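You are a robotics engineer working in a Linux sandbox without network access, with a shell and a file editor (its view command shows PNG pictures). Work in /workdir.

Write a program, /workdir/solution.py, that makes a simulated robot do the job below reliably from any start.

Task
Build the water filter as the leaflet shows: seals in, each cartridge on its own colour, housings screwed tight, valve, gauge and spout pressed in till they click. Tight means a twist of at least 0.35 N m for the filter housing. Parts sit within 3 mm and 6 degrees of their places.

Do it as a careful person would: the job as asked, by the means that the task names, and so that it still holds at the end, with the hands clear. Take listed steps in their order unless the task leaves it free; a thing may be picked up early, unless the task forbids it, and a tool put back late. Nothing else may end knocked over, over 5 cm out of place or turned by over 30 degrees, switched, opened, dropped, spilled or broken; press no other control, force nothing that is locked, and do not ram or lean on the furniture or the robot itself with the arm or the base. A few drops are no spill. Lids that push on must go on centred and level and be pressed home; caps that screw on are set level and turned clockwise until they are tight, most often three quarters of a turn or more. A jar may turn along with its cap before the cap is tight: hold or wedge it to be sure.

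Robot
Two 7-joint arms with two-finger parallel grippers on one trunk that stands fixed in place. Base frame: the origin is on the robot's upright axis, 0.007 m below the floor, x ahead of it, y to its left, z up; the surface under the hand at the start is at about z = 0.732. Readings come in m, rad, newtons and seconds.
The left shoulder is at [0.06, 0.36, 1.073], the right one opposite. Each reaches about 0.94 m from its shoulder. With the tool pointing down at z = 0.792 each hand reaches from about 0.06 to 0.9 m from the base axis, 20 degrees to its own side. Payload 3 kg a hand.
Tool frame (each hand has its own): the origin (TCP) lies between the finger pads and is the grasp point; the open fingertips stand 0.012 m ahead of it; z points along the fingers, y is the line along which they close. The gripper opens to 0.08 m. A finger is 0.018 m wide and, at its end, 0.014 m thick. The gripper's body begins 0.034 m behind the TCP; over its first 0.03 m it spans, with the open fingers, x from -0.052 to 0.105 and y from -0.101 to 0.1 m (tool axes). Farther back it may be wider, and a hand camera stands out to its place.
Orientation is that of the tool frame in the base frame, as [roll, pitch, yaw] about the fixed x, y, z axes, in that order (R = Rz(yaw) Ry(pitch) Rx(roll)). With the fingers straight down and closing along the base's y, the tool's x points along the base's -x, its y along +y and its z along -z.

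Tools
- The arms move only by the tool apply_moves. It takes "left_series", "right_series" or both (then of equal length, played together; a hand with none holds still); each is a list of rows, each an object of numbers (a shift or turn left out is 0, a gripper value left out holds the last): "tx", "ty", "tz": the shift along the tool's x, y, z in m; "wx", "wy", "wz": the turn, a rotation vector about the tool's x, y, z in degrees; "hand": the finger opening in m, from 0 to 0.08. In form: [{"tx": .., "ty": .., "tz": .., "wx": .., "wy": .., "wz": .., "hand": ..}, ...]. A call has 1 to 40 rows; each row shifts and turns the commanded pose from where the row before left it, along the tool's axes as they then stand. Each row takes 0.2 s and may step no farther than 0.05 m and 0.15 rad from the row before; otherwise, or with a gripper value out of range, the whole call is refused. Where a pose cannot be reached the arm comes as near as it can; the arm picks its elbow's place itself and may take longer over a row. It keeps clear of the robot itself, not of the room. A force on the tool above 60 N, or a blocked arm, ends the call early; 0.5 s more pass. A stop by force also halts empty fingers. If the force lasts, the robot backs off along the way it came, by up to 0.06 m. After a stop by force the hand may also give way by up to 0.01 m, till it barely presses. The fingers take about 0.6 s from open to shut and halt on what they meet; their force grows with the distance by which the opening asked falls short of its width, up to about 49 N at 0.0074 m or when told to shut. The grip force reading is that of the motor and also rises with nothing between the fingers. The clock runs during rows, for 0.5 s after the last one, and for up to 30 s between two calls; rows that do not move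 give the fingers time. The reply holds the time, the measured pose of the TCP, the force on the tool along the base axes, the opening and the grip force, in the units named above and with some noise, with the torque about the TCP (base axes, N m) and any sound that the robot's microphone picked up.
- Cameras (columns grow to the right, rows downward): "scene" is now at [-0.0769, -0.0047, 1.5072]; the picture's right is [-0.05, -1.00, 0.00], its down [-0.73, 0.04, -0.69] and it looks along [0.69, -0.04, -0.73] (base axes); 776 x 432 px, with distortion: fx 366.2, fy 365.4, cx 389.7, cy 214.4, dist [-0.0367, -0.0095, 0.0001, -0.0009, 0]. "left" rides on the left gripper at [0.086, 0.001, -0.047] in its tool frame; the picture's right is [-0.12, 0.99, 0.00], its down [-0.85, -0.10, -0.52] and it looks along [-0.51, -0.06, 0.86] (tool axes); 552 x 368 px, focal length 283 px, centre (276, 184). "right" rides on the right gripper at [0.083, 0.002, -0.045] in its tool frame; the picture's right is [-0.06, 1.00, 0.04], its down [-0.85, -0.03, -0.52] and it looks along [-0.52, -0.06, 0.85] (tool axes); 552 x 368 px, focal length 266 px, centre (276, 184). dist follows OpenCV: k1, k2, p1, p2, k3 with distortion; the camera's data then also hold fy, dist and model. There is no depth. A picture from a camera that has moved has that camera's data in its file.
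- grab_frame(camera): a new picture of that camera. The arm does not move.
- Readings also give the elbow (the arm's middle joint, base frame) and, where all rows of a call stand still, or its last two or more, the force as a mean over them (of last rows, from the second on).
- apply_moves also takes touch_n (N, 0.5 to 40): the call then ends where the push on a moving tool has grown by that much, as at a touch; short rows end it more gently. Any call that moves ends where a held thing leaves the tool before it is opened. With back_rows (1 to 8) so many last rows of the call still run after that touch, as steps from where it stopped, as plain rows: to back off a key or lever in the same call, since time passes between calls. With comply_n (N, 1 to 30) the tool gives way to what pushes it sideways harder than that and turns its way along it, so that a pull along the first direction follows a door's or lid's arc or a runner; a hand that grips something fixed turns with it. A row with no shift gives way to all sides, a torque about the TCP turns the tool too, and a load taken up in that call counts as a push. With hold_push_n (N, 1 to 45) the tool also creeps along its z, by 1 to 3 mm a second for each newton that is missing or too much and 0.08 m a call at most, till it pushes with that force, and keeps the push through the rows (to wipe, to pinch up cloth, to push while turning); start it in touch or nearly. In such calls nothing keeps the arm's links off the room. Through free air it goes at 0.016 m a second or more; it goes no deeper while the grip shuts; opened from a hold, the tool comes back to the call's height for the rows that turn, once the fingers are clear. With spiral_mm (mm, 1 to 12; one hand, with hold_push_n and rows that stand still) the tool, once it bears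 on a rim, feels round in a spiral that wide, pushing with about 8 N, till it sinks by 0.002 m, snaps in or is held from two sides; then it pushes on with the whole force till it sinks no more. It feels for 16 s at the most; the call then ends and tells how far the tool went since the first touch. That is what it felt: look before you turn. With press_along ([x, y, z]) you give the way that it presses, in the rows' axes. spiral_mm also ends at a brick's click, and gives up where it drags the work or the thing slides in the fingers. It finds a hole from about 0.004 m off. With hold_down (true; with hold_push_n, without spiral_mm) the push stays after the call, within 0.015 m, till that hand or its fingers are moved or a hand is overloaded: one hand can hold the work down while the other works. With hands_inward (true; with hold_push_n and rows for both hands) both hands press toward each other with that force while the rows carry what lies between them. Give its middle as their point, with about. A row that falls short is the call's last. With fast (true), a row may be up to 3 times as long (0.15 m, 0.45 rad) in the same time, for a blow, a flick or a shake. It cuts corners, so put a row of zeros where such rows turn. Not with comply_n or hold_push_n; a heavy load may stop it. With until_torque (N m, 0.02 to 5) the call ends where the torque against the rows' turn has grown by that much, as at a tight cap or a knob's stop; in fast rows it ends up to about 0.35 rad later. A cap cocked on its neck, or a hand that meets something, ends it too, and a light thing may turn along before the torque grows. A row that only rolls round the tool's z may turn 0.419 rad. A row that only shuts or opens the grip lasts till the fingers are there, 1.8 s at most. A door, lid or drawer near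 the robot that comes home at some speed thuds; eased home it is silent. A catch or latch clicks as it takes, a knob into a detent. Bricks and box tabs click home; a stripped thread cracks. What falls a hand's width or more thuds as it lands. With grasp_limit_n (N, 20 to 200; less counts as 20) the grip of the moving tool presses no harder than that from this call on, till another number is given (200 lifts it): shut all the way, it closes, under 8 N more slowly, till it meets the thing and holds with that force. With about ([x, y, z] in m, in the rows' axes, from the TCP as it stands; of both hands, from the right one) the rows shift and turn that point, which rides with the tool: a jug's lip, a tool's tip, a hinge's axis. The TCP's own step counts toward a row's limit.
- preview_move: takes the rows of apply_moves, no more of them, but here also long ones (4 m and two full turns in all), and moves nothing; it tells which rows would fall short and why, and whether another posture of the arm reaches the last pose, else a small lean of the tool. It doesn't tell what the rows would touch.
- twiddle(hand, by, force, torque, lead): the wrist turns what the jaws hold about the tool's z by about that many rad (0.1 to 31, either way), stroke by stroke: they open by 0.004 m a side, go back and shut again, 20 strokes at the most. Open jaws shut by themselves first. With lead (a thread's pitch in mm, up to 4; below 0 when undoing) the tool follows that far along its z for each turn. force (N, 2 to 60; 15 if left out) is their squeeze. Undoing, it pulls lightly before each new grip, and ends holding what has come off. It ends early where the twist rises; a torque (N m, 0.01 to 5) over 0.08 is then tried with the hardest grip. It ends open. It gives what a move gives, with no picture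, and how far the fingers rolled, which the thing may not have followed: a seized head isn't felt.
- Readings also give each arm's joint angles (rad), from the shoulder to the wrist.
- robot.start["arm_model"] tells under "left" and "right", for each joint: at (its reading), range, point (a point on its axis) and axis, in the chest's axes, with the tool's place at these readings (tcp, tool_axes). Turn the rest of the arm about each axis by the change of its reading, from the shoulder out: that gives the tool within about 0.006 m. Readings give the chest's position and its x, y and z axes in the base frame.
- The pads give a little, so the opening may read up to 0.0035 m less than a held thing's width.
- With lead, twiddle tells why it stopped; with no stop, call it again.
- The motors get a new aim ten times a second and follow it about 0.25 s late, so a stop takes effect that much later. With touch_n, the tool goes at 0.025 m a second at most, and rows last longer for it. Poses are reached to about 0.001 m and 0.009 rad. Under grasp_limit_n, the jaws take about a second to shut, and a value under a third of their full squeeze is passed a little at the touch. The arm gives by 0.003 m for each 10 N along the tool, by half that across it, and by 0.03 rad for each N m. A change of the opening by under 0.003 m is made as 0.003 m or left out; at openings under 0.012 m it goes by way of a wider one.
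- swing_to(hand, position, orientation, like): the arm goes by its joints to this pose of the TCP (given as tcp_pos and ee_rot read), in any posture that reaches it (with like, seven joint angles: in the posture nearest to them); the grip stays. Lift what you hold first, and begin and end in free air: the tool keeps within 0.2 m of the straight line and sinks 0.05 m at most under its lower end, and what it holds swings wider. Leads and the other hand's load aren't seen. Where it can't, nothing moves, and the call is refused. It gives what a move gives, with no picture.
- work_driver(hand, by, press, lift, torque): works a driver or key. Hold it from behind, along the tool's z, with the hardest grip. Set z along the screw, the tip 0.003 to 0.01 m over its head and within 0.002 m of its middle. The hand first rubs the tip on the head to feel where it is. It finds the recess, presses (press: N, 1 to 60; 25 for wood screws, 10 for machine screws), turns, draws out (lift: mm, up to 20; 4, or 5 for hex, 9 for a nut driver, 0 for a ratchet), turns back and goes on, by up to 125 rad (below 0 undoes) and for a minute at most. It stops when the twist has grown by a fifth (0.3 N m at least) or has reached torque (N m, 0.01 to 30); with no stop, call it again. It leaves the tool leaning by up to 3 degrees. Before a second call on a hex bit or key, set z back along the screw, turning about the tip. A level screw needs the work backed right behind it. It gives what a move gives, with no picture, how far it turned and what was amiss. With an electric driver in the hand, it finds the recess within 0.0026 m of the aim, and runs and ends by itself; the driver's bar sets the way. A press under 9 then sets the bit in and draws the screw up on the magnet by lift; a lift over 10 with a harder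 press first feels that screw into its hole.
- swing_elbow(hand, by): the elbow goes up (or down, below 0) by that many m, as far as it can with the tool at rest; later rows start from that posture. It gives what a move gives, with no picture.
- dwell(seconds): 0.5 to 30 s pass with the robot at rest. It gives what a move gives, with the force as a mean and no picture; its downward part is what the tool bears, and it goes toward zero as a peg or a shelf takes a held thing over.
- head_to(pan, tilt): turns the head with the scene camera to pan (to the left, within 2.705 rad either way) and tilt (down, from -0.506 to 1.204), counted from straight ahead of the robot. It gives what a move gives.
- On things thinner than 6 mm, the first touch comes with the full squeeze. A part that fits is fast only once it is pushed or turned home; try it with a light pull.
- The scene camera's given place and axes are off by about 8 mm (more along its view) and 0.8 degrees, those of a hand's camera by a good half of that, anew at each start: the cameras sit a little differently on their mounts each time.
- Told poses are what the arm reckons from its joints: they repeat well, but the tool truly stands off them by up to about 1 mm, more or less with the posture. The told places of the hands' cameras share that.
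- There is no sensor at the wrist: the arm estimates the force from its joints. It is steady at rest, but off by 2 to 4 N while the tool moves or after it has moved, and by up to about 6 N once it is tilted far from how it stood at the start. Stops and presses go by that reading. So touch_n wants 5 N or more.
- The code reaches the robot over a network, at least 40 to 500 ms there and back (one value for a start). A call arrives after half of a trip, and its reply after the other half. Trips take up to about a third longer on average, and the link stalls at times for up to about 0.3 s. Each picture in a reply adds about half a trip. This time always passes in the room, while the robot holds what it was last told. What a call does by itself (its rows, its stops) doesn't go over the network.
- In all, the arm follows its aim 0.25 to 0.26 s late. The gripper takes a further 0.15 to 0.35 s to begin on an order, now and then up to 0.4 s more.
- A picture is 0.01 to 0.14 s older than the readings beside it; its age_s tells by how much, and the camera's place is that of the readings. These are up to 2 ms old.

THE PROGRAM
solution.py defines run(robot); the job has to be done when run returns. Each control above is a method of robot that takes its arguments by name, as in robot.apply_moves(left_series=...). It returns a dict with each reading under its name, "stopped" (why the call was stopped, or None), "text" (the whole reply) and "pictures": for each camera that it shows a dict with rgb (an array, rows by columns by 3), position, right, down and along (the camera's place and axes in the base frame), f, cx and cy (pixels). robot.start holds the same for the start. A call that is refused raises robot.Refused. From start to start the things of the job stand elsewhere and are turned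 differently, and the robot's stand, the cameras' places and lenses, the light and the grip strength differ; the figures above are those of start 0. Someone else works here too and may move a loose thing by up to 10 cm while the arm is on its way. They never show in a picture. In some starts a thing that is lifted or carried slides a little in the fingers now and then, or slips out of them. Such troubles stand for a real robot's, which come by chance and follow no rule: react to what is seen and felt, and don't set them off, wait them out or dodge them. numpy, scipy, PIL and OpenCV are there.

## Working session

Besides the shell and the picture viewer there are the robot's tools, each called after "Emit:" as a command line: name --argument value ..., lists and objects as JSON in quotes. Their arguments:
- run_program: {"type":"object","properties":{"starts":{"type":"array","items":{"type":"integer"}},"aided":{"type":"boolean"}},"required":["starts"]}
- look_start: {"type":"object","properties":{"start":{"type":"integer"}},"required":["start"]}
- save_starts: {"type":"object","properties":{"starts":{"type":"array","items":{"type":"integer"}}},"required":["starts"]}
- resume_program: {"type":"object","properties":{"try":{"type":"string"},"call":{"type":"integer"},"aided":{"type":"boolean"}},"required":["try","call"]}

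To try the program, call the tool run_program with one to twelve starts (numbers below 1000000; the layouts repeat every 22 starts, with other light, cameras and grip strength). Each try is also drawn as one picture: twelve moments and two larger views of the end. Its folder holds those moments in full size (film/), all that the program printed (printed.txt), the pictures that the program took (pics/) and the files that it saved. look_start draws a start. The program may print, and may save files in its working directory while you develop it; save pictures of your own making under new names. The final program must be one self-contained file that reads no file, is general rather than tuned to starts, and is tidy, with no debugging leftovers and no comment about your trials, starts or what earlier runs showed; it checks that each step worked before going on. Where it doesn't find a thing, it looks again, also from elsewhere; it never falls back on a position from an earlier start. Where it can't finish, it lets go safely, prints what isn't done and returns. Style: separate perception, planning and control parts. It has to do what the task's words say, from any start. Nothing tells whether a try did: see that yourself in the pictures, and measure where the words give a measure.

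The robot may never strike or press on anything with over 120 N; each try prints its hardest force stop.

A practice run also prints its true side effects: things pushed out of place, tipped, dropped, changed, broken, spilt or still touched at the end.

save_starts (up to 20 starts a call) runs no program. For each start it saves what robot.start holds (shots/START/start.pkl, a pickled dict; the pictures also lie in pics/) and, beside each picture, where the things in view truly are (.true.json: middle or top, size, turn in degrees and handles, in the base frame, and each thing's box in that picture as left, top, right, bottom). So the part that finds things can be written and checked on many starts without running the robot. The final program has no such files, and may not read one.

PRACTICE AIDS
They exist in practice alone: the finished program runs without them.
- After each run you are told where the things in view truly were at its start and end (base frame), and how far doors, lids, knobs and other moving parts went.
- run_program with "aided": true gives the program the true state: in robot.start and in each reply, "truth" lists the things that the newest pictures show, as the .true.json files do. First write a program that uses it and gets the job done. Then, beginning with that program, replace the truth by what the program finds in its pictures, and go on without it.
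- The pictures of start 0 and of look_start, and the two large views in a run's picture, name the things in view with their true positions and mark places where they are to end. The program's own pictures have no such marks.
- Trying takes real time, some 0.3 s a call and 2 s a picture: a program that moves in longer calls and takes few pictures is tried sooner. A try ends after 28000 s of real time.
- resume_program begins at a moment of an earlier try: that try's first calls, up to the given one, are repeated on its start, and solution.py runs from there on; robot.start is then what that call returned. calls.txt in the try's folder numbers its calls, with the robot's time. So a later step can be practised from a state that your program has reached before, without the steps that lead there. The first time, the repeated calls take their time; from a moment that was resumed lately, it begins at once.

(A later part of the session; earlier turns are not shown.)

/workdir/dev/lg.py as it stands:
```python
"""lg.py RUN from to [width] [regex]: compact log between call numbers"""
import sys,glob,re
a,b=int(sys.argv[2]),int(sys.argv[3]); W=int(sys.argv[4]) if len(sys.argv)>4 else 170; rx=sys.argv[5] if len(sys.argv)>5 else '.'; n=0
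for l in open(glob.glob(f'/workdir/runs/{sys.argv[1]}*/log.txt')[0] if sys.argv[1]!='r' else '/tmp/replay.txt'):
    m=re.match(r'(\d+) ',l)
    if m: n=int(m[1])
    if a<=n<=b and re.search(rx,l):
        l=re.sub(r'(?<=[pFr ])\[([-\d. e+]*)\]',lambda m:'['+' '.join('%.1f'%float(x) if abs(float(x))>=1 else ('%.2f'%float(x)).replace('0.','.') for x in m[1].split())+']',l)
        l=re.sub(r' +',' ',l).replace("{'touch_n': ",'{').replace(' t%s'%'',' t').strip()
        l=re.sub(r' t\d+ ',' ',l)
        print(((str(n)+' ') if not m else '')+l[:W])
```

```bash
cd /workdir && cat src/u_scout.py
```

```text
class Mover:
    """Takes the arms through free space."""

    def __init__(self, rig, planner):
        self.rig, self.planner = rig, planner

    def follow(self, hand, joints, tool=None):
        route = self.planner.route(hand, joints)
        for index, posture in enumerate(route or (), 1):
            self.rig.swing(hand, posture, tool if index == len(route) else None)
        return route is not None

    def park(self, hand):
        limb, rest = self.rig.limbs[hand], self.planner.rest_posture(hand)
        return limb.arm.travel(limb.joints, rest) < 0.05 or self.follow(hand, rest)

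    def go(self, hand, joints, tool, then=()):
        """Goes to a posture. The other arm makes way, also for the postures that come then."""
        limbs = self.rig.limbs
        crowded = ball_gap(limbs[hand].balls(np.vstack([joints, *then])), limbs[other(hand)].balls()).min() < 0.012
        if crowded or not self.follow(hand, joints, tool):
            aside = self.park(other(hand)) or self.park(hand) and self.park(other(hand))
            if not (aside and self.follow(hand, joints, tool)):
                raise Failure(f"the {hand} arm finds no way")


NOMINAL_TABLE = 0.73
WHOLE_TABLE, WORK_AREA = ((0.22, -0.95), (1.2, 0.95)), ((0.25, -0.72), (1.05, 0.65))
STOCK = {BLOCK: 1, SEAL: 3, REST: 1, HOUSING: 3, **dict.fromkeys(CARTRIDGES.values(), 1), VALVE: 1, GAUGE: 1, SPOUT: 1}
SLIDES = np.array([np.eye(4), *pose(9 * MM * np.array([EX, -EX, EZ, -EZ, 2 * EZ])), *turned(EY, np.array(both_ways(12, 24)) * DEG)])
BARRELS = (HOUSING, *CARTRIDGES.values())


def in_hand(limb):
    """The doubt about a load's pose. Pads on both sides of the spout's bend leave it no play but between them."""
    if limb.load.kind is SPOUT:
        flat = abs(limb.grasp.frame[1, 1]) > 0.9 and limb.grasp.frame[2, 3] > 0.118
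        return Unknown(limb.load, (4, 0.4, 4), (0.3, 8, 1) if flat and limb.grasp.tilt < 55 * DEG else (4, 8, 4), limb.tool)
    lean = 1 if limb.load.kind in BARRELS else 3
    return Unknown(limb.load, (5, 1, 5), (lean, 8, lean), limb.tool)


def held_frame(limb):
    """The pose of a load in the tool's frame. A barrel's axis can only lie midway between the pads."""
    frame = inverse(limb.grasp.frame)
    if limb.load.kind in BARRELS:
        frame = pose(axes=rotation(np.cross(frame[:3, 2], unit(frame[:3, 2] * (1, 0, 1))))) @ frame
        frame[1, 3] = 0
    return frame


class Scout:
    """Takes pictures with the hands' cameras and keeps the world in step with them."""

    def __init__(self, rig, tactician, mover):
        self.rig, self.tactician, self.mover = rig, tactician, mover
        self.planner, self.world = tactician.planner, tactician.world
        self.cameras = {hand: Camera(inverse(limb.tool) @ camera_pose(rig.robot.start["pictures"][hand]))
                        for hand, limb in rig.limbs.items()}

    def view(self, hand):
        limb, camera, picture = self.rig.limbs[hand], self.cameras[hand], self.rig.picture(hand)
        limb.put(camera_pose(picture) @ inverse(camera.mount))
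        bare = replace(self.rig.limbs[other(hand)], load=None)
        return View(picture, camera, np.vstack([carried(limb.tool, finger_balls(limb.opening)), bare.balls()]))

    def post(self, hand, points, unlike=(), **wishes):
        """Brings a hand's camera to where it sees the points; tells whether that could be done."""
        mount = self.cameras[hand].mount
        for _ in range(3):
            stop = self.planner.viewpoint(hand, points, mount, unlike=unlike, **wishes)
            if stop is None or self.mover.follow(hand, stop.joints[0], stop.tools[0]):
                return stop is not None
            unlike = [*unlike, place(stop.tools[0] @ mount) - np.mean(points, axis=0)]
        return False

    def eye(self, hand):
        return self.rig.limbs[hand].tool @ self.cameras[hand].mount

    def survey(self, scatter=0.0):
        """Views from above that cover the table."""
        views = []
        for hand, side in zip(HANDS, (1, -1)):
            self.mover.park(other(hand))
            for x, y in ((0.55, 0.62), (0.45, 0.36), (0.8, 0.36), (0.8, 0.1), (0.45, 0.1)):
                point = (x, side * y - 0.04, self.world.table) + scatter * heading(self.planner.random.uniform(-np.pi, np.pi))
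                if self.post(hand, [point], distance=0.43, elevation=85 * DEG):
                    views.append(self.view(hand))
        return views

    def circle(self, hand, points, distance, elevations):
        """Views of some points from several sides, with the camera turned several ways."""
        views, sides, rights = [], [], []
        self.mover.park(other(hand))
        for elevation in elevations:
            if self.post(hand, points, distance=distance, elevation=elevation * DEG, unlike=sides, unrolled=rights):
                views.append(self.view(hand))
                sides.append(place(self.eye(hand)) - np.mean(points, axis=0))
                rights.append(self.eye(hand)[:3, 0])
        return views

    def circle_base(self):
        points = apply(self.world.base.pose, list(SOCKETS.values())) + COLLAR_TOP * EZ
        return [view for hand in HANDS[::-1] for view in self.circle(hand, points, 0.23, (35, 45, 75))]

    def circle_spot(self, spot, distance):
        hand = min(HANDS, key=lambda hand: norm(self.rig.limbs[hand].arm.shoulder - spot))
        return self.circle(hand, [np.minimum(spot, (9, 9, self.world.table + 0.07))], distance, (85, 55, 55))

    def calibrate(self, views, height, *reaches):
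        """Finds how the cameras truly sit on the hands, by the base, whose height is in doubt by so much."""
        base, told = self.world.base, [Unknown(camera, 4, 0.4) for camera in self.cameras.values()]
        for reach in reaches:
            fit([on_table(base, 15, 8, height, base.kind.wobble), *told], views, self.world.things, reach * MM)
        level, base.pose = base.pose[2, 3], raised(base.pose, self.world.table - base.pose[2, 3])
        self.world.set_table(level)
        return [View(view.picture, view.camera, view.balls) for view in views]

    def find_base(self, views):
        """Finds the base, and with it the table's height and how the cameras sit; tells whether it was found."""
        world, results = self.world, []
        world.things, level = [], world.table
        for _, base in Search(views, world, *WORK_AREA).candidates(BASE, [0])[:4]:
            world.things, world.table = [base], level
            for camera in self.cameras.values():
                camera.pose = np.eye(4)
            fit([on_table(base, 30, height=12)], views, [], 25 * MM)
            self.calibrate(views, 12, 15, 5)
            results.append((credit(base, views, []), base, [camera.pose for camera in self.cameras.values()]))
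        trust, base, poses = max(results, key=score_of, default=(0, None, None))
        if trust > DOUBTFUL:
            world.things, world.table = [base], base.pose[2, 3]
            for camera, frame in zip(self.cameras.values(), poses):
                camera.pose = frame
        return trust > DOUBTFUL

    def feel_table(self):
        """Finds the table's exact height by a light touch with the fingertips."""
        rig, world, hold = self.rig, self.world, self.tactician.probe()
        if hold:
            rig.grip(hold.hand, hold.grasp.opening)
            self.mover.go(hold.hand, hold.joints[0], hold.tools[0], hold.joints)
            rig.line(hold.hand, raised(hold.tools[1], 12 * MM), touch_n=BUMP)
            if rig.feel(hold.hand, raised(hold.tools[1], -14 * MM), step=1.2 * MM):
                rig.bear_down(hold.hand, 5)
                error = rig.limbs[hold.hand].tool[2, 3] - hold.tools[1][2, 3]
                world.set_table(world.table + error * (abs(error) < 7 * MM))
            rig.line(hold.hand, hold.tools[0])

    def take_stock(self):
        """Finds everything on the table."""
        world, views = self.world, []
        for hand, tool in self.rig.aims.items():
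            if tool[2, 3] < world.table + 0.35:
                self.rig.line(hand, raised(tool, world.table + 0.36 - tool[2, 3]))
        for scatter in (0, 0.08, 0.12):
            world.things, world.table = [Thing(UNSEEN, pose(NOMINAL_TABLE * EZ))], NOMINAL_TABLE
            views += self.survey(scatter)
            for camera in self.cameras.values():
                camera.grey = table_colour([view for view in views if view.camera is camera], world.table)
            if self.find_base(views):
                break
        else:
            raise Failure("the base is not to be seen")
        self.find_missing(self.calibrate(views, 12, 3))
        world.mark_extent()
        views = self.calibrate(self.circle_base() + views, 12, 16, 10, 6, 3)
        self.feel_table()
        views, earlier, world.things = self.calibrate(views, 0.01, 3, 2), world.things, [world.base]
        self.find_missing(views, earlier)
        world.mark_extent()

    def review(self, spot, seat):
        """Finds everything anew, with a closer look at one spot; gives the part that sits in the seat, if one does."""
        world = self.world
        mouth = place(seat.frame(world.base, seat.mouth))
        close = self.circle_spot(mouth, 0.28)
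        views = close + (self.circle_spot(spot, 0.33) if norm((spot - mouth)[:2]) > 0.1 else []) + self.survey(scatter=0.05)
        earlier = [thing for thing in world.things if thing.kind.lowest(thing.pose) < world.table + REST_TOP + 3 * MM]
        base, world.things = world.base, [*world.all_of(BASE, LEAFLET), *world.mounted]
        self.refind_base(views)
        self.find_missing(views, earlier)
        trust, part = Search(close, world, *WORK_AREA).in_seat(seat)
        complete = len(world.all_of(seat.kind)) == STOCK[seat.kind]
        rival = min(world.loose(seat.kind), key=lambda thing: credit(thing, views, world.things)) if complete else None
        if trust > (credit(rival, views, world.things) if rival else DOUBTFUL):
            world.forget(rival)
            world.things.append(part)
            return part
        self.track_down(seat.kind, views, spot)
        return next((seal for seal in world.loose(SEAL) if seat.kind is SEAL and seat.distance(base, seal) < 16 * MM), None)

    def refind_base(self, views):
        """Finds the base, with all that sits on it, round the place where it should be."""
        world, base, expected = self.world, self.world.base, self.world.base.pose

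        def try_out(frame, *reaches):
            world.move_base(frame)
            for reach in reaches:
                fit_resting(base, views, world.things, reach * MM, shift=1.5 * reach)
                world.follow_base()
            return credit(base, views, world.things), base.pose

        found = [try_out(expected, 8, 3)]
        if found[0][0] < 0.8 * CERTAIN:
            guesses = Search(views, World(world.table), base.middle - 0.25, base.middle + 0.25).candidates(BASE, [0])
            found += [try_out(guess.pose @ turn, 25, 12, 5) for _, guess in guesses[:4] for turn in turned(EZ, circle(2))]
        trust, frame = max(found, key=score_of)
        world.move_base(frame if trust > 0.75 * LIKELY else expected)
        if base.pose is expected:
            raise Failure("the base is not where it should be")

    def track_down(self, kind, views, spot):
        """Makes sure from close by of the loose things of a kind, and looks round a spot and elsewhere for one that is missing."""
        world = self.world
        for thing in world.loose(kind):
            if credit(thing, views, world.things) < CERTAIN:
                self.relocate(thing)
        if len(world.all_of(kind)) < STOCK[kind]:
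            guess = Search(views, world, spot - 0.25, spot + 0.25).find(kind)[1]
            for point in [spot, *([guess.middle] if guess else []), *Search(views, world, *WORK_AREA).patches(kind, 3)]:
                if len(world.all_of(kind)) < STOCK[kind]:
                    self.relocate(Thing(kind, flat_pose(*point[:2], world.table, 0.0) @ kind.rests[0]))

    def relocate(self, thing):
        """Finds a loose part anew from close by, or forgets it; tells whether it was found."""
        kind, views = thing.kind, self.circle_spot(thing.middle, 0.18 + thing.kind.reach)
        self.world.forget(thing)
        reach = 0.16 if kind is SPOUT else 0.11
        search = Search(views, self.world, thing.middle - reach, thing.middle + reach)
        trust, found = search.best([(1, replace(thing))], tilt=3 * kind.wobble)
        if kind is SPOUT:
            trust, found = max((trust, found), search.in_block(), key=score_of)
        if kind is not SPOUT or trust < DOUBTFUL or found.pose[2, 2] < 0.9:
            trust, found = max((1.2 * trust, found), search.find(kind), key=score_of)
            if trust < 0.8 * CERTAIN:
                odd_trust, odd = search.tumbled(kind)
                trust, found = max((trust, found), (0.75 * odd_trust, odd), key=score_of)
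        if trust > (DOUBTFUL if kind is SPOUT else 0.75 * LIKELY):
            thing.pose = found.pose
            self.world.things.append(thing)
        return thing in self.world.things

    def find_missing(self, views, earlier=()):
        """Finds what is not known; the places of things seen earlier are tried too. Leaflets come first if they show clearly."""
        world, stock = self.world, [(kind, count, DOUBTFUL) for kind, count in STOCK.items()]
        for kind, count, least in [(LEAFLET, 1, LIKELY), (LEAFLET, 2, CERTAIN), *stock, (LEAFLET, 2, DOUBTFUL)]:
            for _ in range(count - len(world.all_of(kind))):
                search = Search(views, world, *(WHOLE_TABLE if kind is LEAFLET else WORK_AREA))
                unmoved = search.best([(1, replace(thing)) for thing in earlier if thing.kind is kind])
                trust, thing = max(search.in_block() if kind is SPOUT else search.find(kind), unmoved, key=score_of)
                if trust > least:
                    world.things.append(thing)
        world.clutter = Search(views, world, *WHOLE_TABLE).clutter()

    def refresh(self, thing, views, height=1.0):
        """Brings the pose of a thing that lies on the table or sits on the base up to date."""
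        world = self.world
        if thing in world.mounted:
            self.refresh(world.base, views)
            fit([on_table(thing, 1, 15, height, 2)], views, world.things, 4 * MM)
            world.mount(thing)
        else:
            fit_resting(thing, views, world.things, 8 * MM)
            world.follow_base()
            if thing.kind is SPOUT:
                self.place_by_block(thing, views)
        least = UNLIKELY if thing.kind in (BASE, SPOUT) else DOUBTFUL
        if credit(thing, views, world.things) < least and support(thing, views, world.things) < 0.3:
            raise Failure(f"the {thing.kind.name} is not where it was")

    def place_by_block(self, spout, views):
        """Places a spout that stands in the block by the block, which shows far better than chrome."""
        for block in self.world.all_of(BLOCK):
            fit_resting(block, views, self.world.things, 4 * MM)
            spout.pose = next((frame for frame in block.pose @ SPOUT_IN_BLOCK
                               if norm(apply(frame, SPOUT.middle) - spout.middle) < 9 * MM), spout.pose)

    def base_turn(self, hands, seat, most):
        """Finds how far the base has been turned clockwise about a seat, by the given angle at most; zero if it is hidden."""
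        world, views, before = self.world, [self.view(hand) for hand in hands], self.world.base.pose

        def try_out(frame):
            world.move_base(frame)
            return credit(world.base, views, world.things), frame

        angles = np.arange(0, max(most, 0) + 2 * DEG, 1.5 * DEG)
        trust, frame = max(map(try_out, before @ pose(seat.spot) @ turned(EZ, -angles) @ pose(-seat.spot)), key=score_of)
        try_out(frame if trust > 0.7 * DOUBTFUL else before)
        if trust > 0.7 * DOUBTFUL:
            self.refresh(world.base, views)
        return angle_about(EZ, world.base.pose[:3, 0], before[:3, 0])

    def watch(self, hold, seat):
        """Brings the free hand's camera to where it sees a part enter its seat.

        Gives the means to post it anew for the same purpose, or None if it finds no place.
        """
        heights = mm(2, 14, 80, 120) if seat.kind in BARRELS else mm(2, 14, 40, 150) if seat.kind is SPOUT else mm(2, 14)
        points = place(seat.frame(self.world.base, seat.mouth)) + heights[:, None] * EZ
        own_view = place(hold.tools[1] @ self.cameras[hold.hand].mount) - points[0]
        watcher = partial(self.post, other(hold.hand), points, elevation=28 * DEG, work=hold.joints)
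        return watcher if watcher(unlike=[own_view, hold.tools[1][:3, 0]]) else None

    def fit_load(self, limb, views):
        """Fits a load, starting from each of the ways in which it may have slid."""
        load, known, found = limb.load, self.world.things, []
        for frame in limb.tool @ SLIDES @ held_frame(limb):
            load.pose = frame
            fit([in_hand(limb)], views, known, 5 * MM)
            trust = np.mean([support(load, [view], known) for view in views]) * (0.4 + likeness(load, views, known))
            shift, turn = gap(limb.grasp.frame, inverse(load.pose) @ limb.tool)
            found.append(((trust + 0.15) * np.exp(-shift / 0.05 - turn / (90 * DEG)) - 0.15, load.pose))
        trust, load.pose = max(found, key=score_of)
        if trust < UNLIKELY:
            raise Failure(f"the {load.kind.name} is not to be seen in the fingers")

    def measure_load(self, hand, watcher):
        """Measures how a hand holds its load and where the base stands against it. Chrome is watched from two sides."""
        limb, world = self.rig.limbs[hand], self.world
        load, chrome = limb.load, limb.load.kind is SPOUT
        outside = [self.view(other(hand))] if watcher else []
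        if chrome and watcher and watcher(unlike=[place(outside[0].pose) - place(load.pose)] * 2):
            outside.append(self.view(other(hand)))
        views = outside + [self.view(hand)]
        if not chrome:
            self.fit_load(limb, views)
        if in_view(world.base, views, world.things):
            self.refresh(world.base, views)
        unknowns = [in_hand(limb)] * (not chrome) + [on_table(world.base, 5, 3, 1.5, 0.01)]
        for view in outside:
            view.camera = replace(view.camera)
            unknowns.append(Unknown(view.camera, 0.8, 0.1))
        fit(unknowns, views, world.things, 3 * MM)
        foot = apply(load.pose, [25 * MM * EZ])
        if chrome and any(view.shows(foot) & world.visible(foot, place(view.pose), view.balls, slack=0.025) for view in views):
            fit_chrome(in_hand(limb), views, world.things)
        load.pose, world.base.pose = raised(np.array([load.pose, world.base.pose]), world.table - world.base.pose[2, 3])
        world.follow_base()
        limb.grasp = replace(limb.grasp, frame=inverse(load.pose) @ limb.tool)
        return views

    def inspect(self, part, seat):
        """Measures from two sides how a part sits in its seat."""
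        hand = min(HANDS, key=lambda hand: norm(place(self.rig.limbs[hand].tool) - part.middle))
        views = [self.view(hand)]
        top = apply(part.pose, part.kind.corners.max(0) * EZ)
        if self.post(hand, [top], distance=0.16, elevation=80 * DEG, unlike=[place(self.eye(hand)) - top]):
            views.append(self.view(hand))
        self.refresh(part, views, height=0.1 if part.kind is SPOUT else 5)
        if not seat.holds(self.world.base, part):
            raise Failure(f"the {seat.name} stands askew")
        if part.kind is GAUGE:
            turn = dial_turn(part, views)
            if turn is None:
                raise Failure("the gauge's needle is not to be seen")
            part.pose = part.pose @ turned(EZ, turn)
            self.world.mount(part)
```

```bash
cd /workdir && for s in 111 115; do echo "#### $s"; python dev/lg.py 046_start$s 0 470 200 'PRINT|=====|relocate|pick|left the|heard' | head -50; done; cat dev/c3.py
```

```text
#### 111
48 ===== valve
58 relocate valve moved [.25 -.26 .00] 0.9deg TE [.12 -.64 -1.4] yaw 102.0 tilt 90
58 pick ['right tilt 78 w10 cost 1.3', 'right tilt 78 w10 cost 13.1']
66 r grip 18 p[578.8 -242.9 801.2] F[.50 -.60 -.30] T[-0.01 0.18 -0.17] w17.3 ['heard: thud']
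67 PRINT valve: forced drop
112 relocate valve moved [-.28 .10 .00] 0.9deg TE [.20 -.63 -1.4] yaw 16.0 tilt 90
112 ===== valve
118 relocate valve moved [-.04 .24 .00] 0.1deg TE [.24 -.87 -1.4] yaw 16.0 tilt 90
118 pick [None, None]
124 relocate spout moved [-.20 -.16 .00] 0.0deg TE [.43 -.92 -.30] yaw -109.0 tilt 2
124 pick ['right tilt 0 w9 cost 0.8', None]
165 relocate valve moved [-.02 -.35 .00] 0.2deg TE [.25 -.53 -1.4] yaw 16.0 tilt 90
165 pick [None, None]
171 PRINT valve: no valve can be taken as it lies
216 relocate valve moved [-.20 -.22 .00] 0.2deg TE [.25 -.05 -1.4] yaw 24.0 tilt 90
216 ===== valve
222 relocate valve moved [.09 .36 .00] 0.4deg TE [.16 -.40 -1.4] yaw 24.0 tilt 90
222 pick [None, None]
222 PRINT valve: no valve can be taken as it lies
267 relocate valve moved [-.07 -.40 .00] 0.1deg TE [.06 -.17 -1.4] yaw 24.0 tilt 90
267 ===== valve
273 relocate valve moved [-.36 .56 .00] 0.4deg TE [.41 -.72 -1.4] yaw 24.0 tilt 90
273 pick [None, None]
273 PRINT valve: no valve can be taken as it lies
318 relocate valve moved [-.42 -.19 .00] 0.2deg TE [.28 -.03 -1.4] yaw 24.0 tilt 90
318 ===== valve
324 relocate valve moved [-.04 -.18 .00] 0.8deg TE [.31 .16 -1.4] yaw 24.0 tilt 90
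324 pick [None, None]
324 PRINT valve: no valve can be taken as it lies
369 relocate valve moved [-.27 -.19 .00] 0.5deg TE [.15 .09 -1.4] yaw 24.0 tilt 90
369 ===== valve
375 relocate valve moved [-.03 .09 .00] 0.5deg TE [.19 -.00 -1.4] yaw 24.0 tilt 90
375 pick [None, None]
375 PRINT valve: no valve can be taken as it lies
420 relocate valve moved [-.32 -.19 .00] 0.5deg TE [.19 -.05 -1.4] yaw 24.0 tilt 90
420 ===== valve
426 relocate valve moved [-.25 -.23 .00] 0.3deg TE [.44 .17 -1.4] yaw 24.0 tilt 90
426 pick [None, None]
426 PRINT valve: no valve can be taken as it lies
#### 115
48 ===== valve
85 relocate valve moved [1.3 -.47 .00] 0.1deg TE [-.58 .86 -1.7] yaw 26.0 tilt 90
85 pick ['right tilt 66 w33 cost 1.0', 'right tilt 66 w33 cost 4.7']
95 PRINT valve: forced drop
135 ===== valve
171 relocate valve moved [.19 -.80 .00] 0.9deg TE [-.32 .27 -1.7] yaw -136.0 tilt 90
171 pick ['right tilt 90 w33 cost 0.9', 'right tilt 90 w33 cost 4.9']
179 PRINT valve: forced drop
217 ===== valve
250 relocate valve moved [-.19 -1.6 .00] 0.2deg TE [-.71 .57 -1.7] yaw -95.0 tilt 90
250 pick ['right tilt 120 w10 cost 4.8', 'right tilt 120 w10 cost 5.7']
276 relocate valve moved [-.72 .75 -5.2] 3.0deg TE [-.10 .32 -1.7] yaw 2.0 tilt 90
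276 pick ['right tilt 120 w33 cost 1.2', 'right tilt 120 w33 cost 5.3']
296 relocate valve moved [-.32 -.64 .00] 0.0deg TE [-1.0 -.28 -1.8] yaw -15.0 tilt 90
296 pick ['right tilt 90 w33 cost 1.0', 'right tilt 90 w33 cost 4.8']
314 relocate valve moved [-1.0 1.4 .00] 0.6deg TE [-1.0 .23 -2.1] yaw 46.0 tilt 90
314 pick ['right tilt 78 w33 cost 0.8', 'right tilt 78 w33 cost 4.7']
329 PRINT valve: the valve cannot be got into a useful hold
364 ===== valve
400 relocate valve moved [.24 .06 .00] 0.7deg TE [-.10 -.80 -1.7] yaw -108.0 tilt 90
400 pick ['left tilt 78 w33 cost 0.9', 'left tilt 78 w33 cost 4.7']
419 relocate valve moved [-1.3 .39 .00] 0.1deg TE [.37 .56 -2.0] yaw -85.0 tilt 90
419 pick ['left tilt 78 w33 cost 0.9', 'left tilt 78 w33 cost 4.7']
437 relocate valve moved [-1.2 -.11 .00] 0.2deg TE [.58 .23 -2.0] yaw -85.0 tilt 90
437 pick ['left tilt 78 w33 cost 0.9', 'left tilt 78 w33 cost 4.7']
455 relocate valve moved [-.54 -.36 .00] 0.6deg TE [.10 -.17 -2.0] yaw -85.0 tilt 90
455 pick ['left tilt 78 w33 cost 0.8', 'left tilt 78 w33 cost 4.7']
466 PRINT valve: the valve cannot be got into a useful hold
import sys; __name__='x'; A=sys.argv[1:]
exec(open('/workdir/dev/replay.py').read())
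def views_of(run):
    R=records(run); start=decode(R[0][2])
    class Rb: pass
    rb=Rb(); rb.start=start; rig=Rig(rb); w=World(.73); sc=Scout(rig,Tactician(Planner(w,rig.limbs)),None); out={}
    for i,(n,k,r) in enumerate(R[1:],1):
        if isinstance(r,str): continue
        if n=='grab_frame':
            rig.picture=lambda c: decode(r)['pictures'][c]; v=sc.view(k['camera']); v.truth=r.get('truth',[]); v.hand=k['camera']; out[i]=v
        else: rig.note(r)
    for c in sc.cameras.values(): c.grey=table_colour([v for v in list(out.values())[:10] if v.camera is c],.725)
    return sc,out
def true_base(v):
    t=[t for t in v.truth if 'base' in t['name']]
    return t and flat_pose(*t[0]['centre'][:2],t[0]['foot_top_z'][0],t[0]['yaw']*DEG)

class REC: n=0; truth=[]
from functools import lru_cache
records=lru_cache(4)(records)
@lru_cache(8)
def states(run): return pickle.load(open((glob.glob(f'/workdir/runs/{run}*/states.pkl')+[f'/workdir/data/states/{run}.pkl'])[0],'rb'))
def load_state(run,n,loose=False):
    """A builder as it was after call n, on a replay that goes on from there."""
    global REC,_logf
    S=states(run)[n]; rp=Replay(run); _logf=sys.stdout if os.environ.get('V') else open('/tmp/replay.txt','a'); REC=Rec(rp); b=Builder(REC); rp.i=REC.n=n
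    w=b.world; w.table=S['table']; w.extent=None if S['extent'] is None else Delaunay(S['extent'])
    K={k.name:k for k in [BASE,LEAFLET,UNSEEN,*STOCK]}
    w.things=[Thing(K[k],p) for k,p,m in S['things']]
    for t,(k,p,m) in zip(w.things,S['things']):
        if m: w.mount(t)
    if S['clutter']:
        g=Grid((0,0),(1,1),.1); g.__dict__=S['clutter'][0]; w.clutter=Clutter(g,{}); w.clutter.gaps={k:v.astype(float) for k,v in S['clutter'][1].items()}
    for h,c in b.scout.cameras.items(): c.pose,c.grey=S['cams'][h]
    b.rig.aims=dict(S['aims']); b.parts={SEATS[s]:w.things[t] for s,t in S['parts'].items() if t is not None}
    b.rig.reply=next(r[2] for r in rp.R[n::-1] if r[0]!='grab_frame' and not isinstance(r[2],str))
    for h,l in b.rig.limbs.items():
        l.joints,l.tool,l.opening,i,g=S['limbs'][h]; l.load=None if i is None else w.things[i]; l.grasp=g and Grasp(**{k:g[k] for k in ('frame','width','opening','cost')})
    return b
def views_at(run,n,calls):
    b=load_state(run,n); R=records(run); out=[]
    for i in calls:
        if R[i][0]=='grab_frame':
            bb=load_state(run,i-1); bb.scout.cameras=b.scout.cameras; v=bb.scout.view(R[i][1]['camera']); v.truth=R[i][2].get('truth',[]); v.n=i; out.append(v)
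    c=b.scout.cameras; b=load_state(run,n); b.scout.cameras=c; return b,out
```

```bash
cd /workdir && cat src/m_planning.py; cat dev/t5.py dev/t8.py
```

```text
# ======================================================================================
# Planning
# ======================================================================================

FAR = 0.05
FINGERS = 2 * len(FINGER_BALLS)
APPROACH = 0.06
LIFT = 0.07


class Failure(Exception):
    """A step could not be planned or did not work."""


@dataclass
class Limb:
    """One arm as it stands: its joints, its tool's pose, its opening and what it holds."""
    arm: Arm
    joints: np.ndarray
    tool: np.ndarray
    opening: float
    load: Thing = None
    grasp: Grasp = None

    def put(self, tool):
        self.tool = tool
        if self.load:
            self.load.pose = tool @ inverse(self.grasp.frame)

    def carried_balls(self):
        """Balls of the hand and its load, in the tool's frame."""
        balls = hand_balls(self.opening)
        return balls if self.load is None else np.vstack([balls, carried(inverse(self.grasp.frame), self.load.kind.balls)])

    def balls(self, joints=None):
        tool, links = self.arm.shape(self.joints if joints is None else joints)
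        return np.concatenate([carried(tool, self.carried_balls()), links], -2)


@dataclass
class Stop:
    """A short straight path of the tool, with a posture for each of its poses."""
    hand: str
    tools: np.ndarray
    joints: np.ndarray
    cost: float


def batches(items, size=500):
    return [items[start:start + size] for start in range(0, len(items), size)]


def crowding(room, least, ample):
    """The cost of having little room; infinite below the least."""
    return np.where(room < least, np.inf, 2.5 * np.clip((ample - room) / (ample - least), 0, 1) ** 2)


class Planner:
    """Finds postures and ways for the arms among the things of a world."""

    def __init__(self, world, limbs):
        self.world, self.limbs, self.random = world, limbs, np.random.default_rng(0)
        self.mishaps = []

    def rooms(self, balls, skip=(), table=True):
        """The free room round each ball, as far as it matters."""
        flat = balls.reshape(-1, 4)
        room = np.minimum(self.world.ground_distance(flat[:, :3], table) - flat[:, 3] + 1.5 * MM, FAR)
        loads = [limb.load for limb in self.limbs.values()]
        for thing in self.world.things:
            if thing not in skip and thing not in loads:
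                near = np.nonzero(norm(flat[:, :3] - thing.middle) - flat[:, 3] < thing.kind.reach + FAR)[0]
                if len(near):
                    distance = thing.kind.distance(apply(inverse(thing.pose), flat[near, :3]))
                    room[near] = np.minimum(room[near], distance - flat[near, 3])
        return room.reshape(balls.shape[:-1])

    def hand_cost(self, tools, openings, skip=(), touched=(), floor=0.0):
        """How tight it is for the hand along paths of poses (paths by poses); the fingers may meet what is touched."""
        costs = np.zeros(len(tools))
        for batch in batches(np.arange(len(tools))):
            balls = hand_balls(np.broadcast_to(openings[batch, None], tools[batch].shape[:-2]))
            balls = np.concatenate([apply(tools[batch], balls[..., :3]), balls[..., 3:]], -1)
            fingers = self.rooms(balls[..., :FINGERS, :], (*skip, *touched), table=False).min((-1, -2))
            fingers[(balls[..., 2] - balls[..., 3]).min((-1, -2)) < floor] = 0
            palm = self.rooms(balls[..., FINGERS:, :], skip).min((-1, -2))
            costs[batch] = 0.6 * crowding(fingers, 2.2 * MM, 7 * MM) + crowding(palm, 4 * MM, 18 * MM)
        return costs

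    def arm_room(self, hand, joints):
        """The room that the links have from the things, and the hand from the robot's own body."""
        tool, links = self.limbs[hand].arm.shape(joints)
        front = carried(tool, np.vstack([CAMERA_BALLS, PALM_BALLS[:22:3]]))
        own = np.minimum(ball_gap(front, links[..., :-3, :]), ball_gap(np.concatenate([front, links[..., 6:, :]], -2), TRUNK_BALLS))
        return np.minimum(self.rooms(links).min(-1), own + 0.01)

    def postures(self, hand, paths, rounds, avoid=None, haste=0.1):
        """The best postures along each path of poses (paths by poses) and their costs; each round tries one more."""
        limb = self.limbs[hand]
        options = limb.arm.solve(paths.reshape(-1, 4, 4)).reshape(*paths.shape[:2], -1, 7)
        strain = limb.arm.strain(options).max(1) + haste * np.nan_to_num(limb.arm.travel(options[:, 0], limb.joints))
        strain[~(np.abs(np.diff(options, axis=1)).max((1, 3), initial=0) < 0.9)] = np.inf
        joints, costs = np.full(paths.shape[:2] + (7,), np.nan), np.full(len(paths), np.inf)
        for _ in range(rounds):
            best = strain.argmin(1)
            rows = np.nonzero(strain.min(1) < costs)[0]
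            if not len(rows):
                break
            chosen = options[rows, :, best[rows]]
            room = self.arm_room(hand, chosen).min(-1)
            if avoid is not None:
                room = np.minimum(room, ball_gap(limb.balls(chosen), avoid).min(-1) - 0.01)
            total = strain[rows, best[rows]] + crowding(room, 0.003, 0.05) + 2 * crowding(room, 0.003, 0.02)
            better = total < costs[rows]
            costs[rows[better]], joints[rows[better]] = total[better], chosen[better]
            strain[rows] = np.where(limb.arm.travel(options[rows, 0], chosen[:, None, 0]) < 0.15, np.inf, strain[rows])
        return joints, costs

    def stops(self, hand, paths, costs, **options):
        """The best postures along the paths whose costs are finite, and the costs with theirs added.

        Poses of the tool like those in which something went wrong cost more.
        """
        joints = np.full(paths.shape[:2] + (7,), np.nan)
        costs, live = np.array(costs, float), np.nonzero(np.isfinite(costs))[0]
        for batch in batches(live):
            joints[batch], extra = self.postures(hand, paths[batch], 3 if len(live) > 400 else 10, **options)
            costs[batch] += extra
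        for tool in self.mishaps:
            costs += 1.5 * np.exp(-(((paths - tool) * (2, 2, 2, 25)) ** 2).sum((2, 3)).min(1))
        return joints, costs

    def best_stop(self, hand, paths, costs, **options):
        joints, costs = self.stops(hand, paths, costs, **options)
        best = costs.argmin()
        return Stop(hand, paths[best], joints[best], costs[best]) if np.isfinite(costs[best]) else None

    # ---- ways between postures

    def posture_room(self, hand, joints):
        limb = self.limbs[hand]
        balls = limb.balls(joints)
        room = np.minimum(self.rooms(balls).min(-1), self.arm_room(hand, joints) + 0.015)
        return np.minimum(room, ball_gap(balls, self.limbs[other(hand)].balls()) - 0.01)

    def route(self, hand, goal):
        """Postures that lead to the goal, joined by straight lines in the joints' space; None if there is no way."""
        tries = ((0.03, 30), (0.03, 80), (0.02, 30), (0.02, 80), (0.012, 30), (0.012, 80))
        return next(filter(None, (self.route_within(hand, goal, margin, count) for margin, count in tries)), None)

    def route_within(self, hand, goal, margin, count):
        """A route that keeps a margin except near its ends, among so many scattered postures."""
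        arm, start = self.limbs[hand].arm, self.limbs[hand].joints
        ends = np.array([start, goal])
        end_rooms = self.posture_room(hand, ends)

        def free(joints):
            allowed = end_rooms - 0.003 + 0.1 * arm.travel(joints[:, None], ends)
            return self.posture_room(hand, joints) >= np.minimum(allowed.min(1), margin)

        def clear(a, b):
            shares = np.linspace(0, 1, int(arm.travel(a, b) / 0.012) + 3)[1:-1, None]
            return all(free(a + part * (b - a)).all() for part in (shares[2::5], shares) if len(part))

        if clear(start, goal):
            return [goal]
        nodes = self.via_postures(arm, start, goal, count)
        nodes = np.vstack([ends, nodes[free(nodes)]])
        way = lazy_path(arm.travel(nodes[:, None], nodes) + 0.15, lambda i, j: clear(nodes[i], nodes[j]))
        return way and list(nodes[way[1:]])

    def via_postures(self, arm, start, goal, count):
        """Postures worth passing through: raised ones near the straight way, and scattered ones."""
        line = start + np.linspace(0, 1, 5)[:, None] * (goal - start)
        raised = np.vstack([line - lift * np.eye(7)[1] for lift in (0.12, 0.3, 0.55)])
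        tools = arm.tool(np.array([start, goal]))
        away = [np.array([shifted(tool, height * EZ) for height in (0.05, 0.12, 0.22, 0.34)] + [backed(tool, 0.08)]) for tool in tools]
        options = [arm.solve(poses) for poses in away]
        near = [option[np.nan_to_num(arm.travel(option, end), nan=9).argmin()] for group, end in zip(options, (start, goal))
                for option in group]
        loose = self.random.choice(raised, count)
        loose = loose + self.random.normal(size=(count, 7)) * (0.3, 0.2, 0.25, 0.3, 0.5, 0.4, 0.6)
        nodes = np.vstack([raised, near, loose])
        return nodes[np.isfinite(arm.strain(nodes))]

    def rest_posture(self, hand):
        """The arm drawn aside, out of the other's way and out of the head camera's view."""
        side = 1 if hand == "left" else -1
        tools = np.array([[pose((x, side * 0.5, self.world.table + 0.44)) @ turned(EZ, yaw) @ DOWN]
                          for x in (0.3, 0.36) for yaw in (-1.2, 0, 1.2)])
        return self.best_stop(hand, tools, np.repeat([0.0, 0.3], 3), haste=0.5).joints[0]

    # ---- places to look from

    def viewpoint(self, hand, points, mount, distance=0.22, elevation=55 * DEG, unlike=(), unrolled=(), work=()):
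        """A posture from which the hand's camera sees the points.

        The view is unlike the given directions, and the picture's right is unlike the unrolled ones.
        It leaves the other arm room for the postures of its work.
        """
        limb, target = self.limbs[hand], np.mean(points, axis=0)
        sides = np.array([np.cos(up) * heading(azimuth) + np.sin(up) * EZ
                          for up in np.array([8, 22, 38, 54, 70]) * DEG for azimuth in circle(16)] + [EZ])
        ranges = distance * np.array([1, 1.25, 1.6, 2.1])
        sides, ranges = np.tile(sides, (len(ranges), 1)), np.repeat(ranges, len(sides))
        eyes = target + ranges[:, None] * sides
        worker = replace(self.limbs[other(hand)], load=None)
        busy = np.vstack(worker.balls(np.vstack([worker.joints, *work])))
        seen = np.mean([self.world.visible(np.tile(point, (len(eyes), 1)), eyes, busy, slack=0.025) for point in points], axis=0)
        costs = 2.5 * np.log(ranges / distance) + 1.2 * (np.arcsin(sides[:, 2]) - elevation) ** 2 + 6 * (1 - seen)
        for side in unlike:
            costs += 2.5 * (sides @ unit(side)) ** 4
        rolls = turned(EZ, circle(8))
        for batch in np.array_split(np.argsort(costs), 5):
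            tools = (pose(eyes[batch], axes_along(-sides[batch]))[:, None] @ rolls @ inverse(mount)).reshape(-1, 1, 4, 4)
            balls = carried(tools[:, 0], limb.carried_balls())
            room = np.minimum(self.rooms(balls).min(-1), ball_gap(balls, busy) - 0.02)
            total = np.repeat(costs[batch], len(rolls)) + crowding(room, 0.018, 0.045)
            for right in unrolled:
                total += 2.5 * np.maximum(tools[:, 0, :3, 1] @ right, 0) ** 2
            stop = self.best_stop(hand, tools, total, avoid=busy, haste=0.8)
            if stop:
                return stop
        return None


def lazy_path(lengths, clear):
    """The shortest path from node 0 to node 1, asking as few edges as needed whether they are clear."""
    queue, done = [(lengths[0, 1], 0.0, [0])], set()
    for _ in range(400):
        while queue and queue[0][2][-1] in done:
            heapq.heappop(queue)
        if not queue:
            break
        _, length, way = heapq.heappop(queue)
        if len(way) > 1 and not clear(*way[-2:]):
            continue
        if way[-1] == 1:
            return way
        done.add(way[-1])
        for node in set(range(len(lengths))) - done:
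            total = length + lengths[way[-1], node]
            heapq.heappush(queue, (total + lengths[node, 1] * (node != 1), total, way + [node]))
    return None
exec(open('/workdir/dev/c3.py').read())
import time
def topview(w,extra=(),name='/workdir/dev/a.png'):
    S=700; im=np.full((int(1.1*S),int(2*S),3),255,np.uint8)
    P=lambda p:(int((1-p[1])*S),int((1.25-p[0])*S))
    xs,ys=np.meshgrid(np.arange(.15,1.25,.005),np.arange(-1,1,.005)); pts=np.stack([xs.ravel(),ys.ravel(),np.full(xs.size,w.table+.01)],-1)
    d=w.ground_distance(pts,False); on=w.on_table(pts)
    for p in pts[on]: cv2.circle(im,P(p),3,(225,255,225),-1)
    for p in pts[d<.001]: cv2.circle(im,P(p),2,(0,0,255),-1)
    for t in list(w.things)+list(extra):
        for b in carried(t.pose,t.kind.balls): cv2.circle(im,P(b),max(1,int(b[3]*S)),(255,0,0) if t in extra else (90,90,90),1)
    cv2.imwrite(name,im)
if __name__=='x' and A:
  for run in A:
    n=int(os.popen(f"python /workdir/dev/lg.py {run} 1 2000 60 '===== valve'").read().split()[0])
    b=load_state(run,n); t=b.tactician; w=b.world; seats=SEATS[9:]
    print(run,n,[ '%.1f'%t.hardship(w.base.pose[None],[s])[0] for s in seats],rel(w.base.pose))
    topview(w)
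    t0=time.time(); h=t.drag(b.parts[HANDLE],seats); print(h and h.cost, time.time()-t0)
exec(open('/workdir/dev/c3.py').read())
run=A[0]
def show(h): return h and '%s tilt %.0f w%.0f cost %.1f up%s'%(h.hand[0],h.grasp.tilt/DEG,h.grasp.width*1e3,h.cost,np.round(h.frame[2,:3],1))
for si in map(int,A[1:]):
    seat=SEATS[si]; k=seat.kind
    print(k.name,sorted({(round(g.tilt/DEG),round(g.width*1e3)) for g in k.grasps if g.tilt>100*DEG}))
    n=int(os.popen(f"python /workdir/dev/lg.py {run} 1 2000 60 '===== {seat.name}'").read().split()[0])
    b=load_state(run,n); t=b.tactician; w=b.world; th=w.loose(k)[0]
    rests=list(k.rests)
    if k is VALVE: rests+=[lying(np.pi,53*MM),lying(60*DEG,4*MM,np.pi),lying(115*DEG,37*MM,np.pi)]
    for r in rests[2*(k in (VALVE,GAUGE)):]:
        if k.lowest(r)>3*MM and k is not SPOUT: continue
        if k is not SPOUT: r=raised(r,-k.lowest(r))
        fr,c=t.spots(th,30,[raised(r,-k.lowest(r))])
        for f in fr[:2]:
            th.pose=raised(f,k.lowest(r)); h,d=t.pick(th,seat,0)
            print(k.name,np.round(r[2,:3],1),np.round(place(f)[:2],2),np.round(f[:2,2],1),'|',show(h),'|',show(d),'' if h else '| TAKE %s'%show(t.taking(th).best()),flush=True)
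```

```bash
cd /workdir && for s in 90 114 116 110; do echo "#### $s"; python dev/lg.py 046_start$s 0 450 150 'PRINT|=====|pick|left the|heard|stroke|drag|in_seat' | head -32; done
```

```text
#### 90
48 ===== valve
88 pick [None, None]
94 pick ['right tilt 42 w9 cost 1.9', None]
143 pick [None, None]
149 PRINT valve: no valve can be taken as it lies
187 in_seat 0.04 [-114.8 -41.9 28.0] r[3.2 .23 136.7] TE [106.3 -332.9 -46.5] yaw 68.0 tilt 90
187 ===== valve
193 pick ['right tilt 66 w33 cost 7.6', None]
201 PRINT valve: forced drop
238 in_seat 0.02 [-113.0 -45.4 25.0] r[-4.1 1.8 81.2] TE [106.8 -341.1 -44.3] yaw 69.0 tilt 90
238 ===== valve
244 pick ['right tilt 66 w33 cost 7.9', None]
252 PRINT valve: forced drop
290 in_seat 0.02 [-113.8 -45.3 27.4] r[.47 2.3 45.0] TE [106.3 -344.1 -46.5] yaw 68.0 tilt 90
296 ===== valve
302 pick ['right tilt 66 w33 cost 7.7', None]
324 PRINT valve: no hand can turn the valve
354 in_seat 0.62 [-114.7 -44.1 29.0] r[.40 -1.5 -148.6] TE [-.54 -.10 .14] yaw 107.0 tilt 0
354 ===== valve
357 PRINT valve: no hand can turn the valve
385 in_seat 0.57 [-114.8 -44.1 28.9] r[-.37 -.96 -148.4] TE [-.49 -.26 .31] yaw 107.0 tilt 0
385 ===== valve
389 PRINT valve: no hand can turn the valve
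419 in_seat 0.51 [-114.4 -43.7 28.5] r[.27 -.50 -148.9] TE [-.33 .21 .59] yaw 107.0 tilt 0
419 ===== valve
423 PRINT valve: no hand can turn the valve
#### 114
52 ===== valve
89 pick [None, None]
95 pick ['right tilt 0 w9 cost 1.7', None]
136 pick [None, None]
141 PRINT valve: no valve can be taken as it lies
178 in_seat 0.03 [-113.8 -47.0 27.1] r[-5.5 2.1 24.8] TE [35.8 -480.7 -46.6] yaw -88.0 tilt 90
178 ===== valve
184 pick ['right tilt 90 w10 cost 2.2', 'right tilt 90 w10 cost 14.4']
193 PRINT valve: forced drop
230 in_seat 0.03 [-114.2 -47.2 28.2] r[-5.1 3.1 21.7] TE [41.7 -475.5 -47.8] yaw -87.0 tilt 90
230 ===== valve
236 pick ['right tilt 90 w33 cost 1.7', 'right tilt 90 w33 cost 13.3']
243 r grip 41 p[658.8 -440.0 817.3] F[-.40 .80 -1.4] T[-0.04 0.25 -0.02] w41.0 ['heard: thud']
244 PRINT valve: forced drop
281 in_seat 0.03 [-114.1 -46.9 27.9] r[-4.0 2.7 19.6] TE [44.7 -433.5 -47.4] yaw 56.0 tilt 90
281 ===== valve
287 pick [None, None]
293 PRINT valve: no valve can be taken as it lies
331 in_seat 0.03 [-113.3 -42.1 27.9] r[-.64 .28 -14.6] TE [45.7 -467.3 -47.1] yaw 90.0 tilt 90
331 ===== valve
337 pick ['right tilt 90 w33 cost 1.6', 'right tilt 90 w33 cost 6.5']
354 pick ['right tilt 90 w33 cost 0.8', 'right tilt 90 w33 cost 6.6']
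372 pick ['right tilt 90 w33 cost 0.8', 'right tilt 90 w33 cost 6.6']
390 pick ['right tilt 90 w33 cost 0.8', 'right tilt 90 w33 cost 6.6']
402 PRINT valve: the valve cannot be got into a useful hold
439 in_seat 0.04 [-112.9 -46.1 29.1] r[-5.5 -4.0 31.5] TE [-48.1 -528.4 -47.8] yaw 112.0 tilt 90
439 ===== valve
445 pick ['right tilt 90 w33 cost 0.9', 'right tilt 90 w33 cost 6.7']
#### 116
48 ===== valve
90 pick ['right tilt 90 w10 cost 2.2', 'right tilt 90 w10 cost 5.1']
99 r grip 18 p[678.9 -327.0 803.4] F[-.20 -.90 .30] T[ 0.29 -0.11 -0.23] w17.5 ['heard: thud']
100 PRINT valve: forced drop
137 in_seat 0.06 [-115.0 -42.7 28.1] r[1.7 4.9 139.7] TE [98.8 -286.6 -46.6] yaw -101.0 tilt 90
146 ===== valve
154 pick ['right tilt 78 w10 cost 2.3', 'right tilt 78 w10 cost 5.1']
163 r grip 18 p[687.4 -319.6 803.2] F[2.0 -1.6 .80] T[ 0.16 0.14 -0.23] w17.7 ['heard: thud']
164 PRINT valve: forced drop
199 in_seat 0.07 [-115.1 -42.8 32.2] r[-1.0 4.5 175.1] TE [27.6 -295.4 -50.9] yaw -12.0 tilt 90
208 ===== valve
217 pick ['right tilt 90 w10 cost 1.6', 'right tilt 90 w10 cost 5.3']
236 pick ['right tilt 105 w33 cost 0.9', 'right tilt 105 w33 cost 4.8']
253 pick ['right tilt 105 w33 cost 0.9', 'right tilt 105 w33 cost 4.8']
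270 pick ['right tilt 105 w33 cost 0.9', 'right tilt 105 w33 cost 4.8']
281 PRINT valve: the valve cannot be got into a useful hold
318 in_seat 0.02 [-111.8 -43.6 24.4] r[-8.0 -2.4 139.8] TE [-146.0 -422.6 -43.5] yaw 58.0 tilt 90
318 ===== valve
354 pick ['right tilt 105 w33 cost 0.9', 'right tilt 105 w33 cost 4.8']
371 pick ['right tilt 105 w33 cost 0.9', 'right tilt 105 w33 cost 4.8']
388 pick ['right tilt 105 w33 cost 0.9', 'right tilt 105 w33 cost 4.8']
405 pick ['right tilt 105 w33 cost 0.9', 'right tilt 105 w33 cost 4.8']
416 PRINT valve: the valve cannot be got into a useful hold
#### 110
51 ===== valve
85 pick ['right tilt 78 w33 cost 0.8', 'right tilt 78 w33 cost 6.1']
90 PRINT valve: the valve is not where it was
126 in_seat 0.04 [-113.4 -41.2 30.4] r[-4.3 -10.8 147.1] TE [-39.3 -353.9 -49.3] yaw -134.0 tilt 90
132 ===== valve
169 pick ['right tilt 105 w33 cost 1.6', 'right tilt 105 w33 cost 13.5']
177 PRINT valve: forced drop
215 in_seat 0.02 [-115.5 -42.5 24.0] r[.01 2.6 -154.5] TE [20.7 -333.6 -43.2] yaw -125.0 tilt 90
215 ===== valve
221 pick ['right tilt 120 w33 cost 1.0', 'right tilt 120 w33 cost 12.4']
242 pick ['left tilt 66 w33 cost 6.4', None]
270 stroke 1.26 of 3.14 left tilt 30 w18 cost 4.4
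282 stroke 1.77 of 1.77 left tilt 30 w33 cost 2.8
294 stroke 0.01 of 0.01 left tilt 30 w33 cost 0.6
299 PRINT valve: the valve is not properly between the fingers
328 in_seat 0.59 [-114.8 -42.9 28.4] r[2.1 .85 -76.7] TE [-.12 .25 .30] yaw 64.0 tilt 0
328 ===== valve
331 stroke 1.35 of 1.35 left tilt 30 w34 cost 3.5
346 stroke 0.01 of 0.01 left tilt 54 w33 cost 0.8
355 l rows1 p[630.4 20.6 797.3] F[-1.5 .40 11.9] T[0.24 0.04 0.07] w32.2 ['heard: snap']
362 ===== gauge
371 pick ['left tilt 30 w34 cost 3.4', None]
381 l rows5 p[502.8 -86.2 821.8] F[.20 -.30 .00] T[-0.04 -0.02 -0.23] w14.7 ['stopped in row 5 (left hand): the held thing left the tool; the commande
381 PRINT gauge: the gauge slipped out of the fingers
420 in_seat 0.04 [-44.6 -44.7 27.8] r[-1.2 3.1 -.04] TE [-66.5 -139.4 -32.1] yaw 38.0 tilt 92
427 ===== gauge
435 pick ['left tilt 90 w18 cost 1.6', 'left tilt 90 w18 cost 7.6']
446 PRINT gauge: forced drop
```

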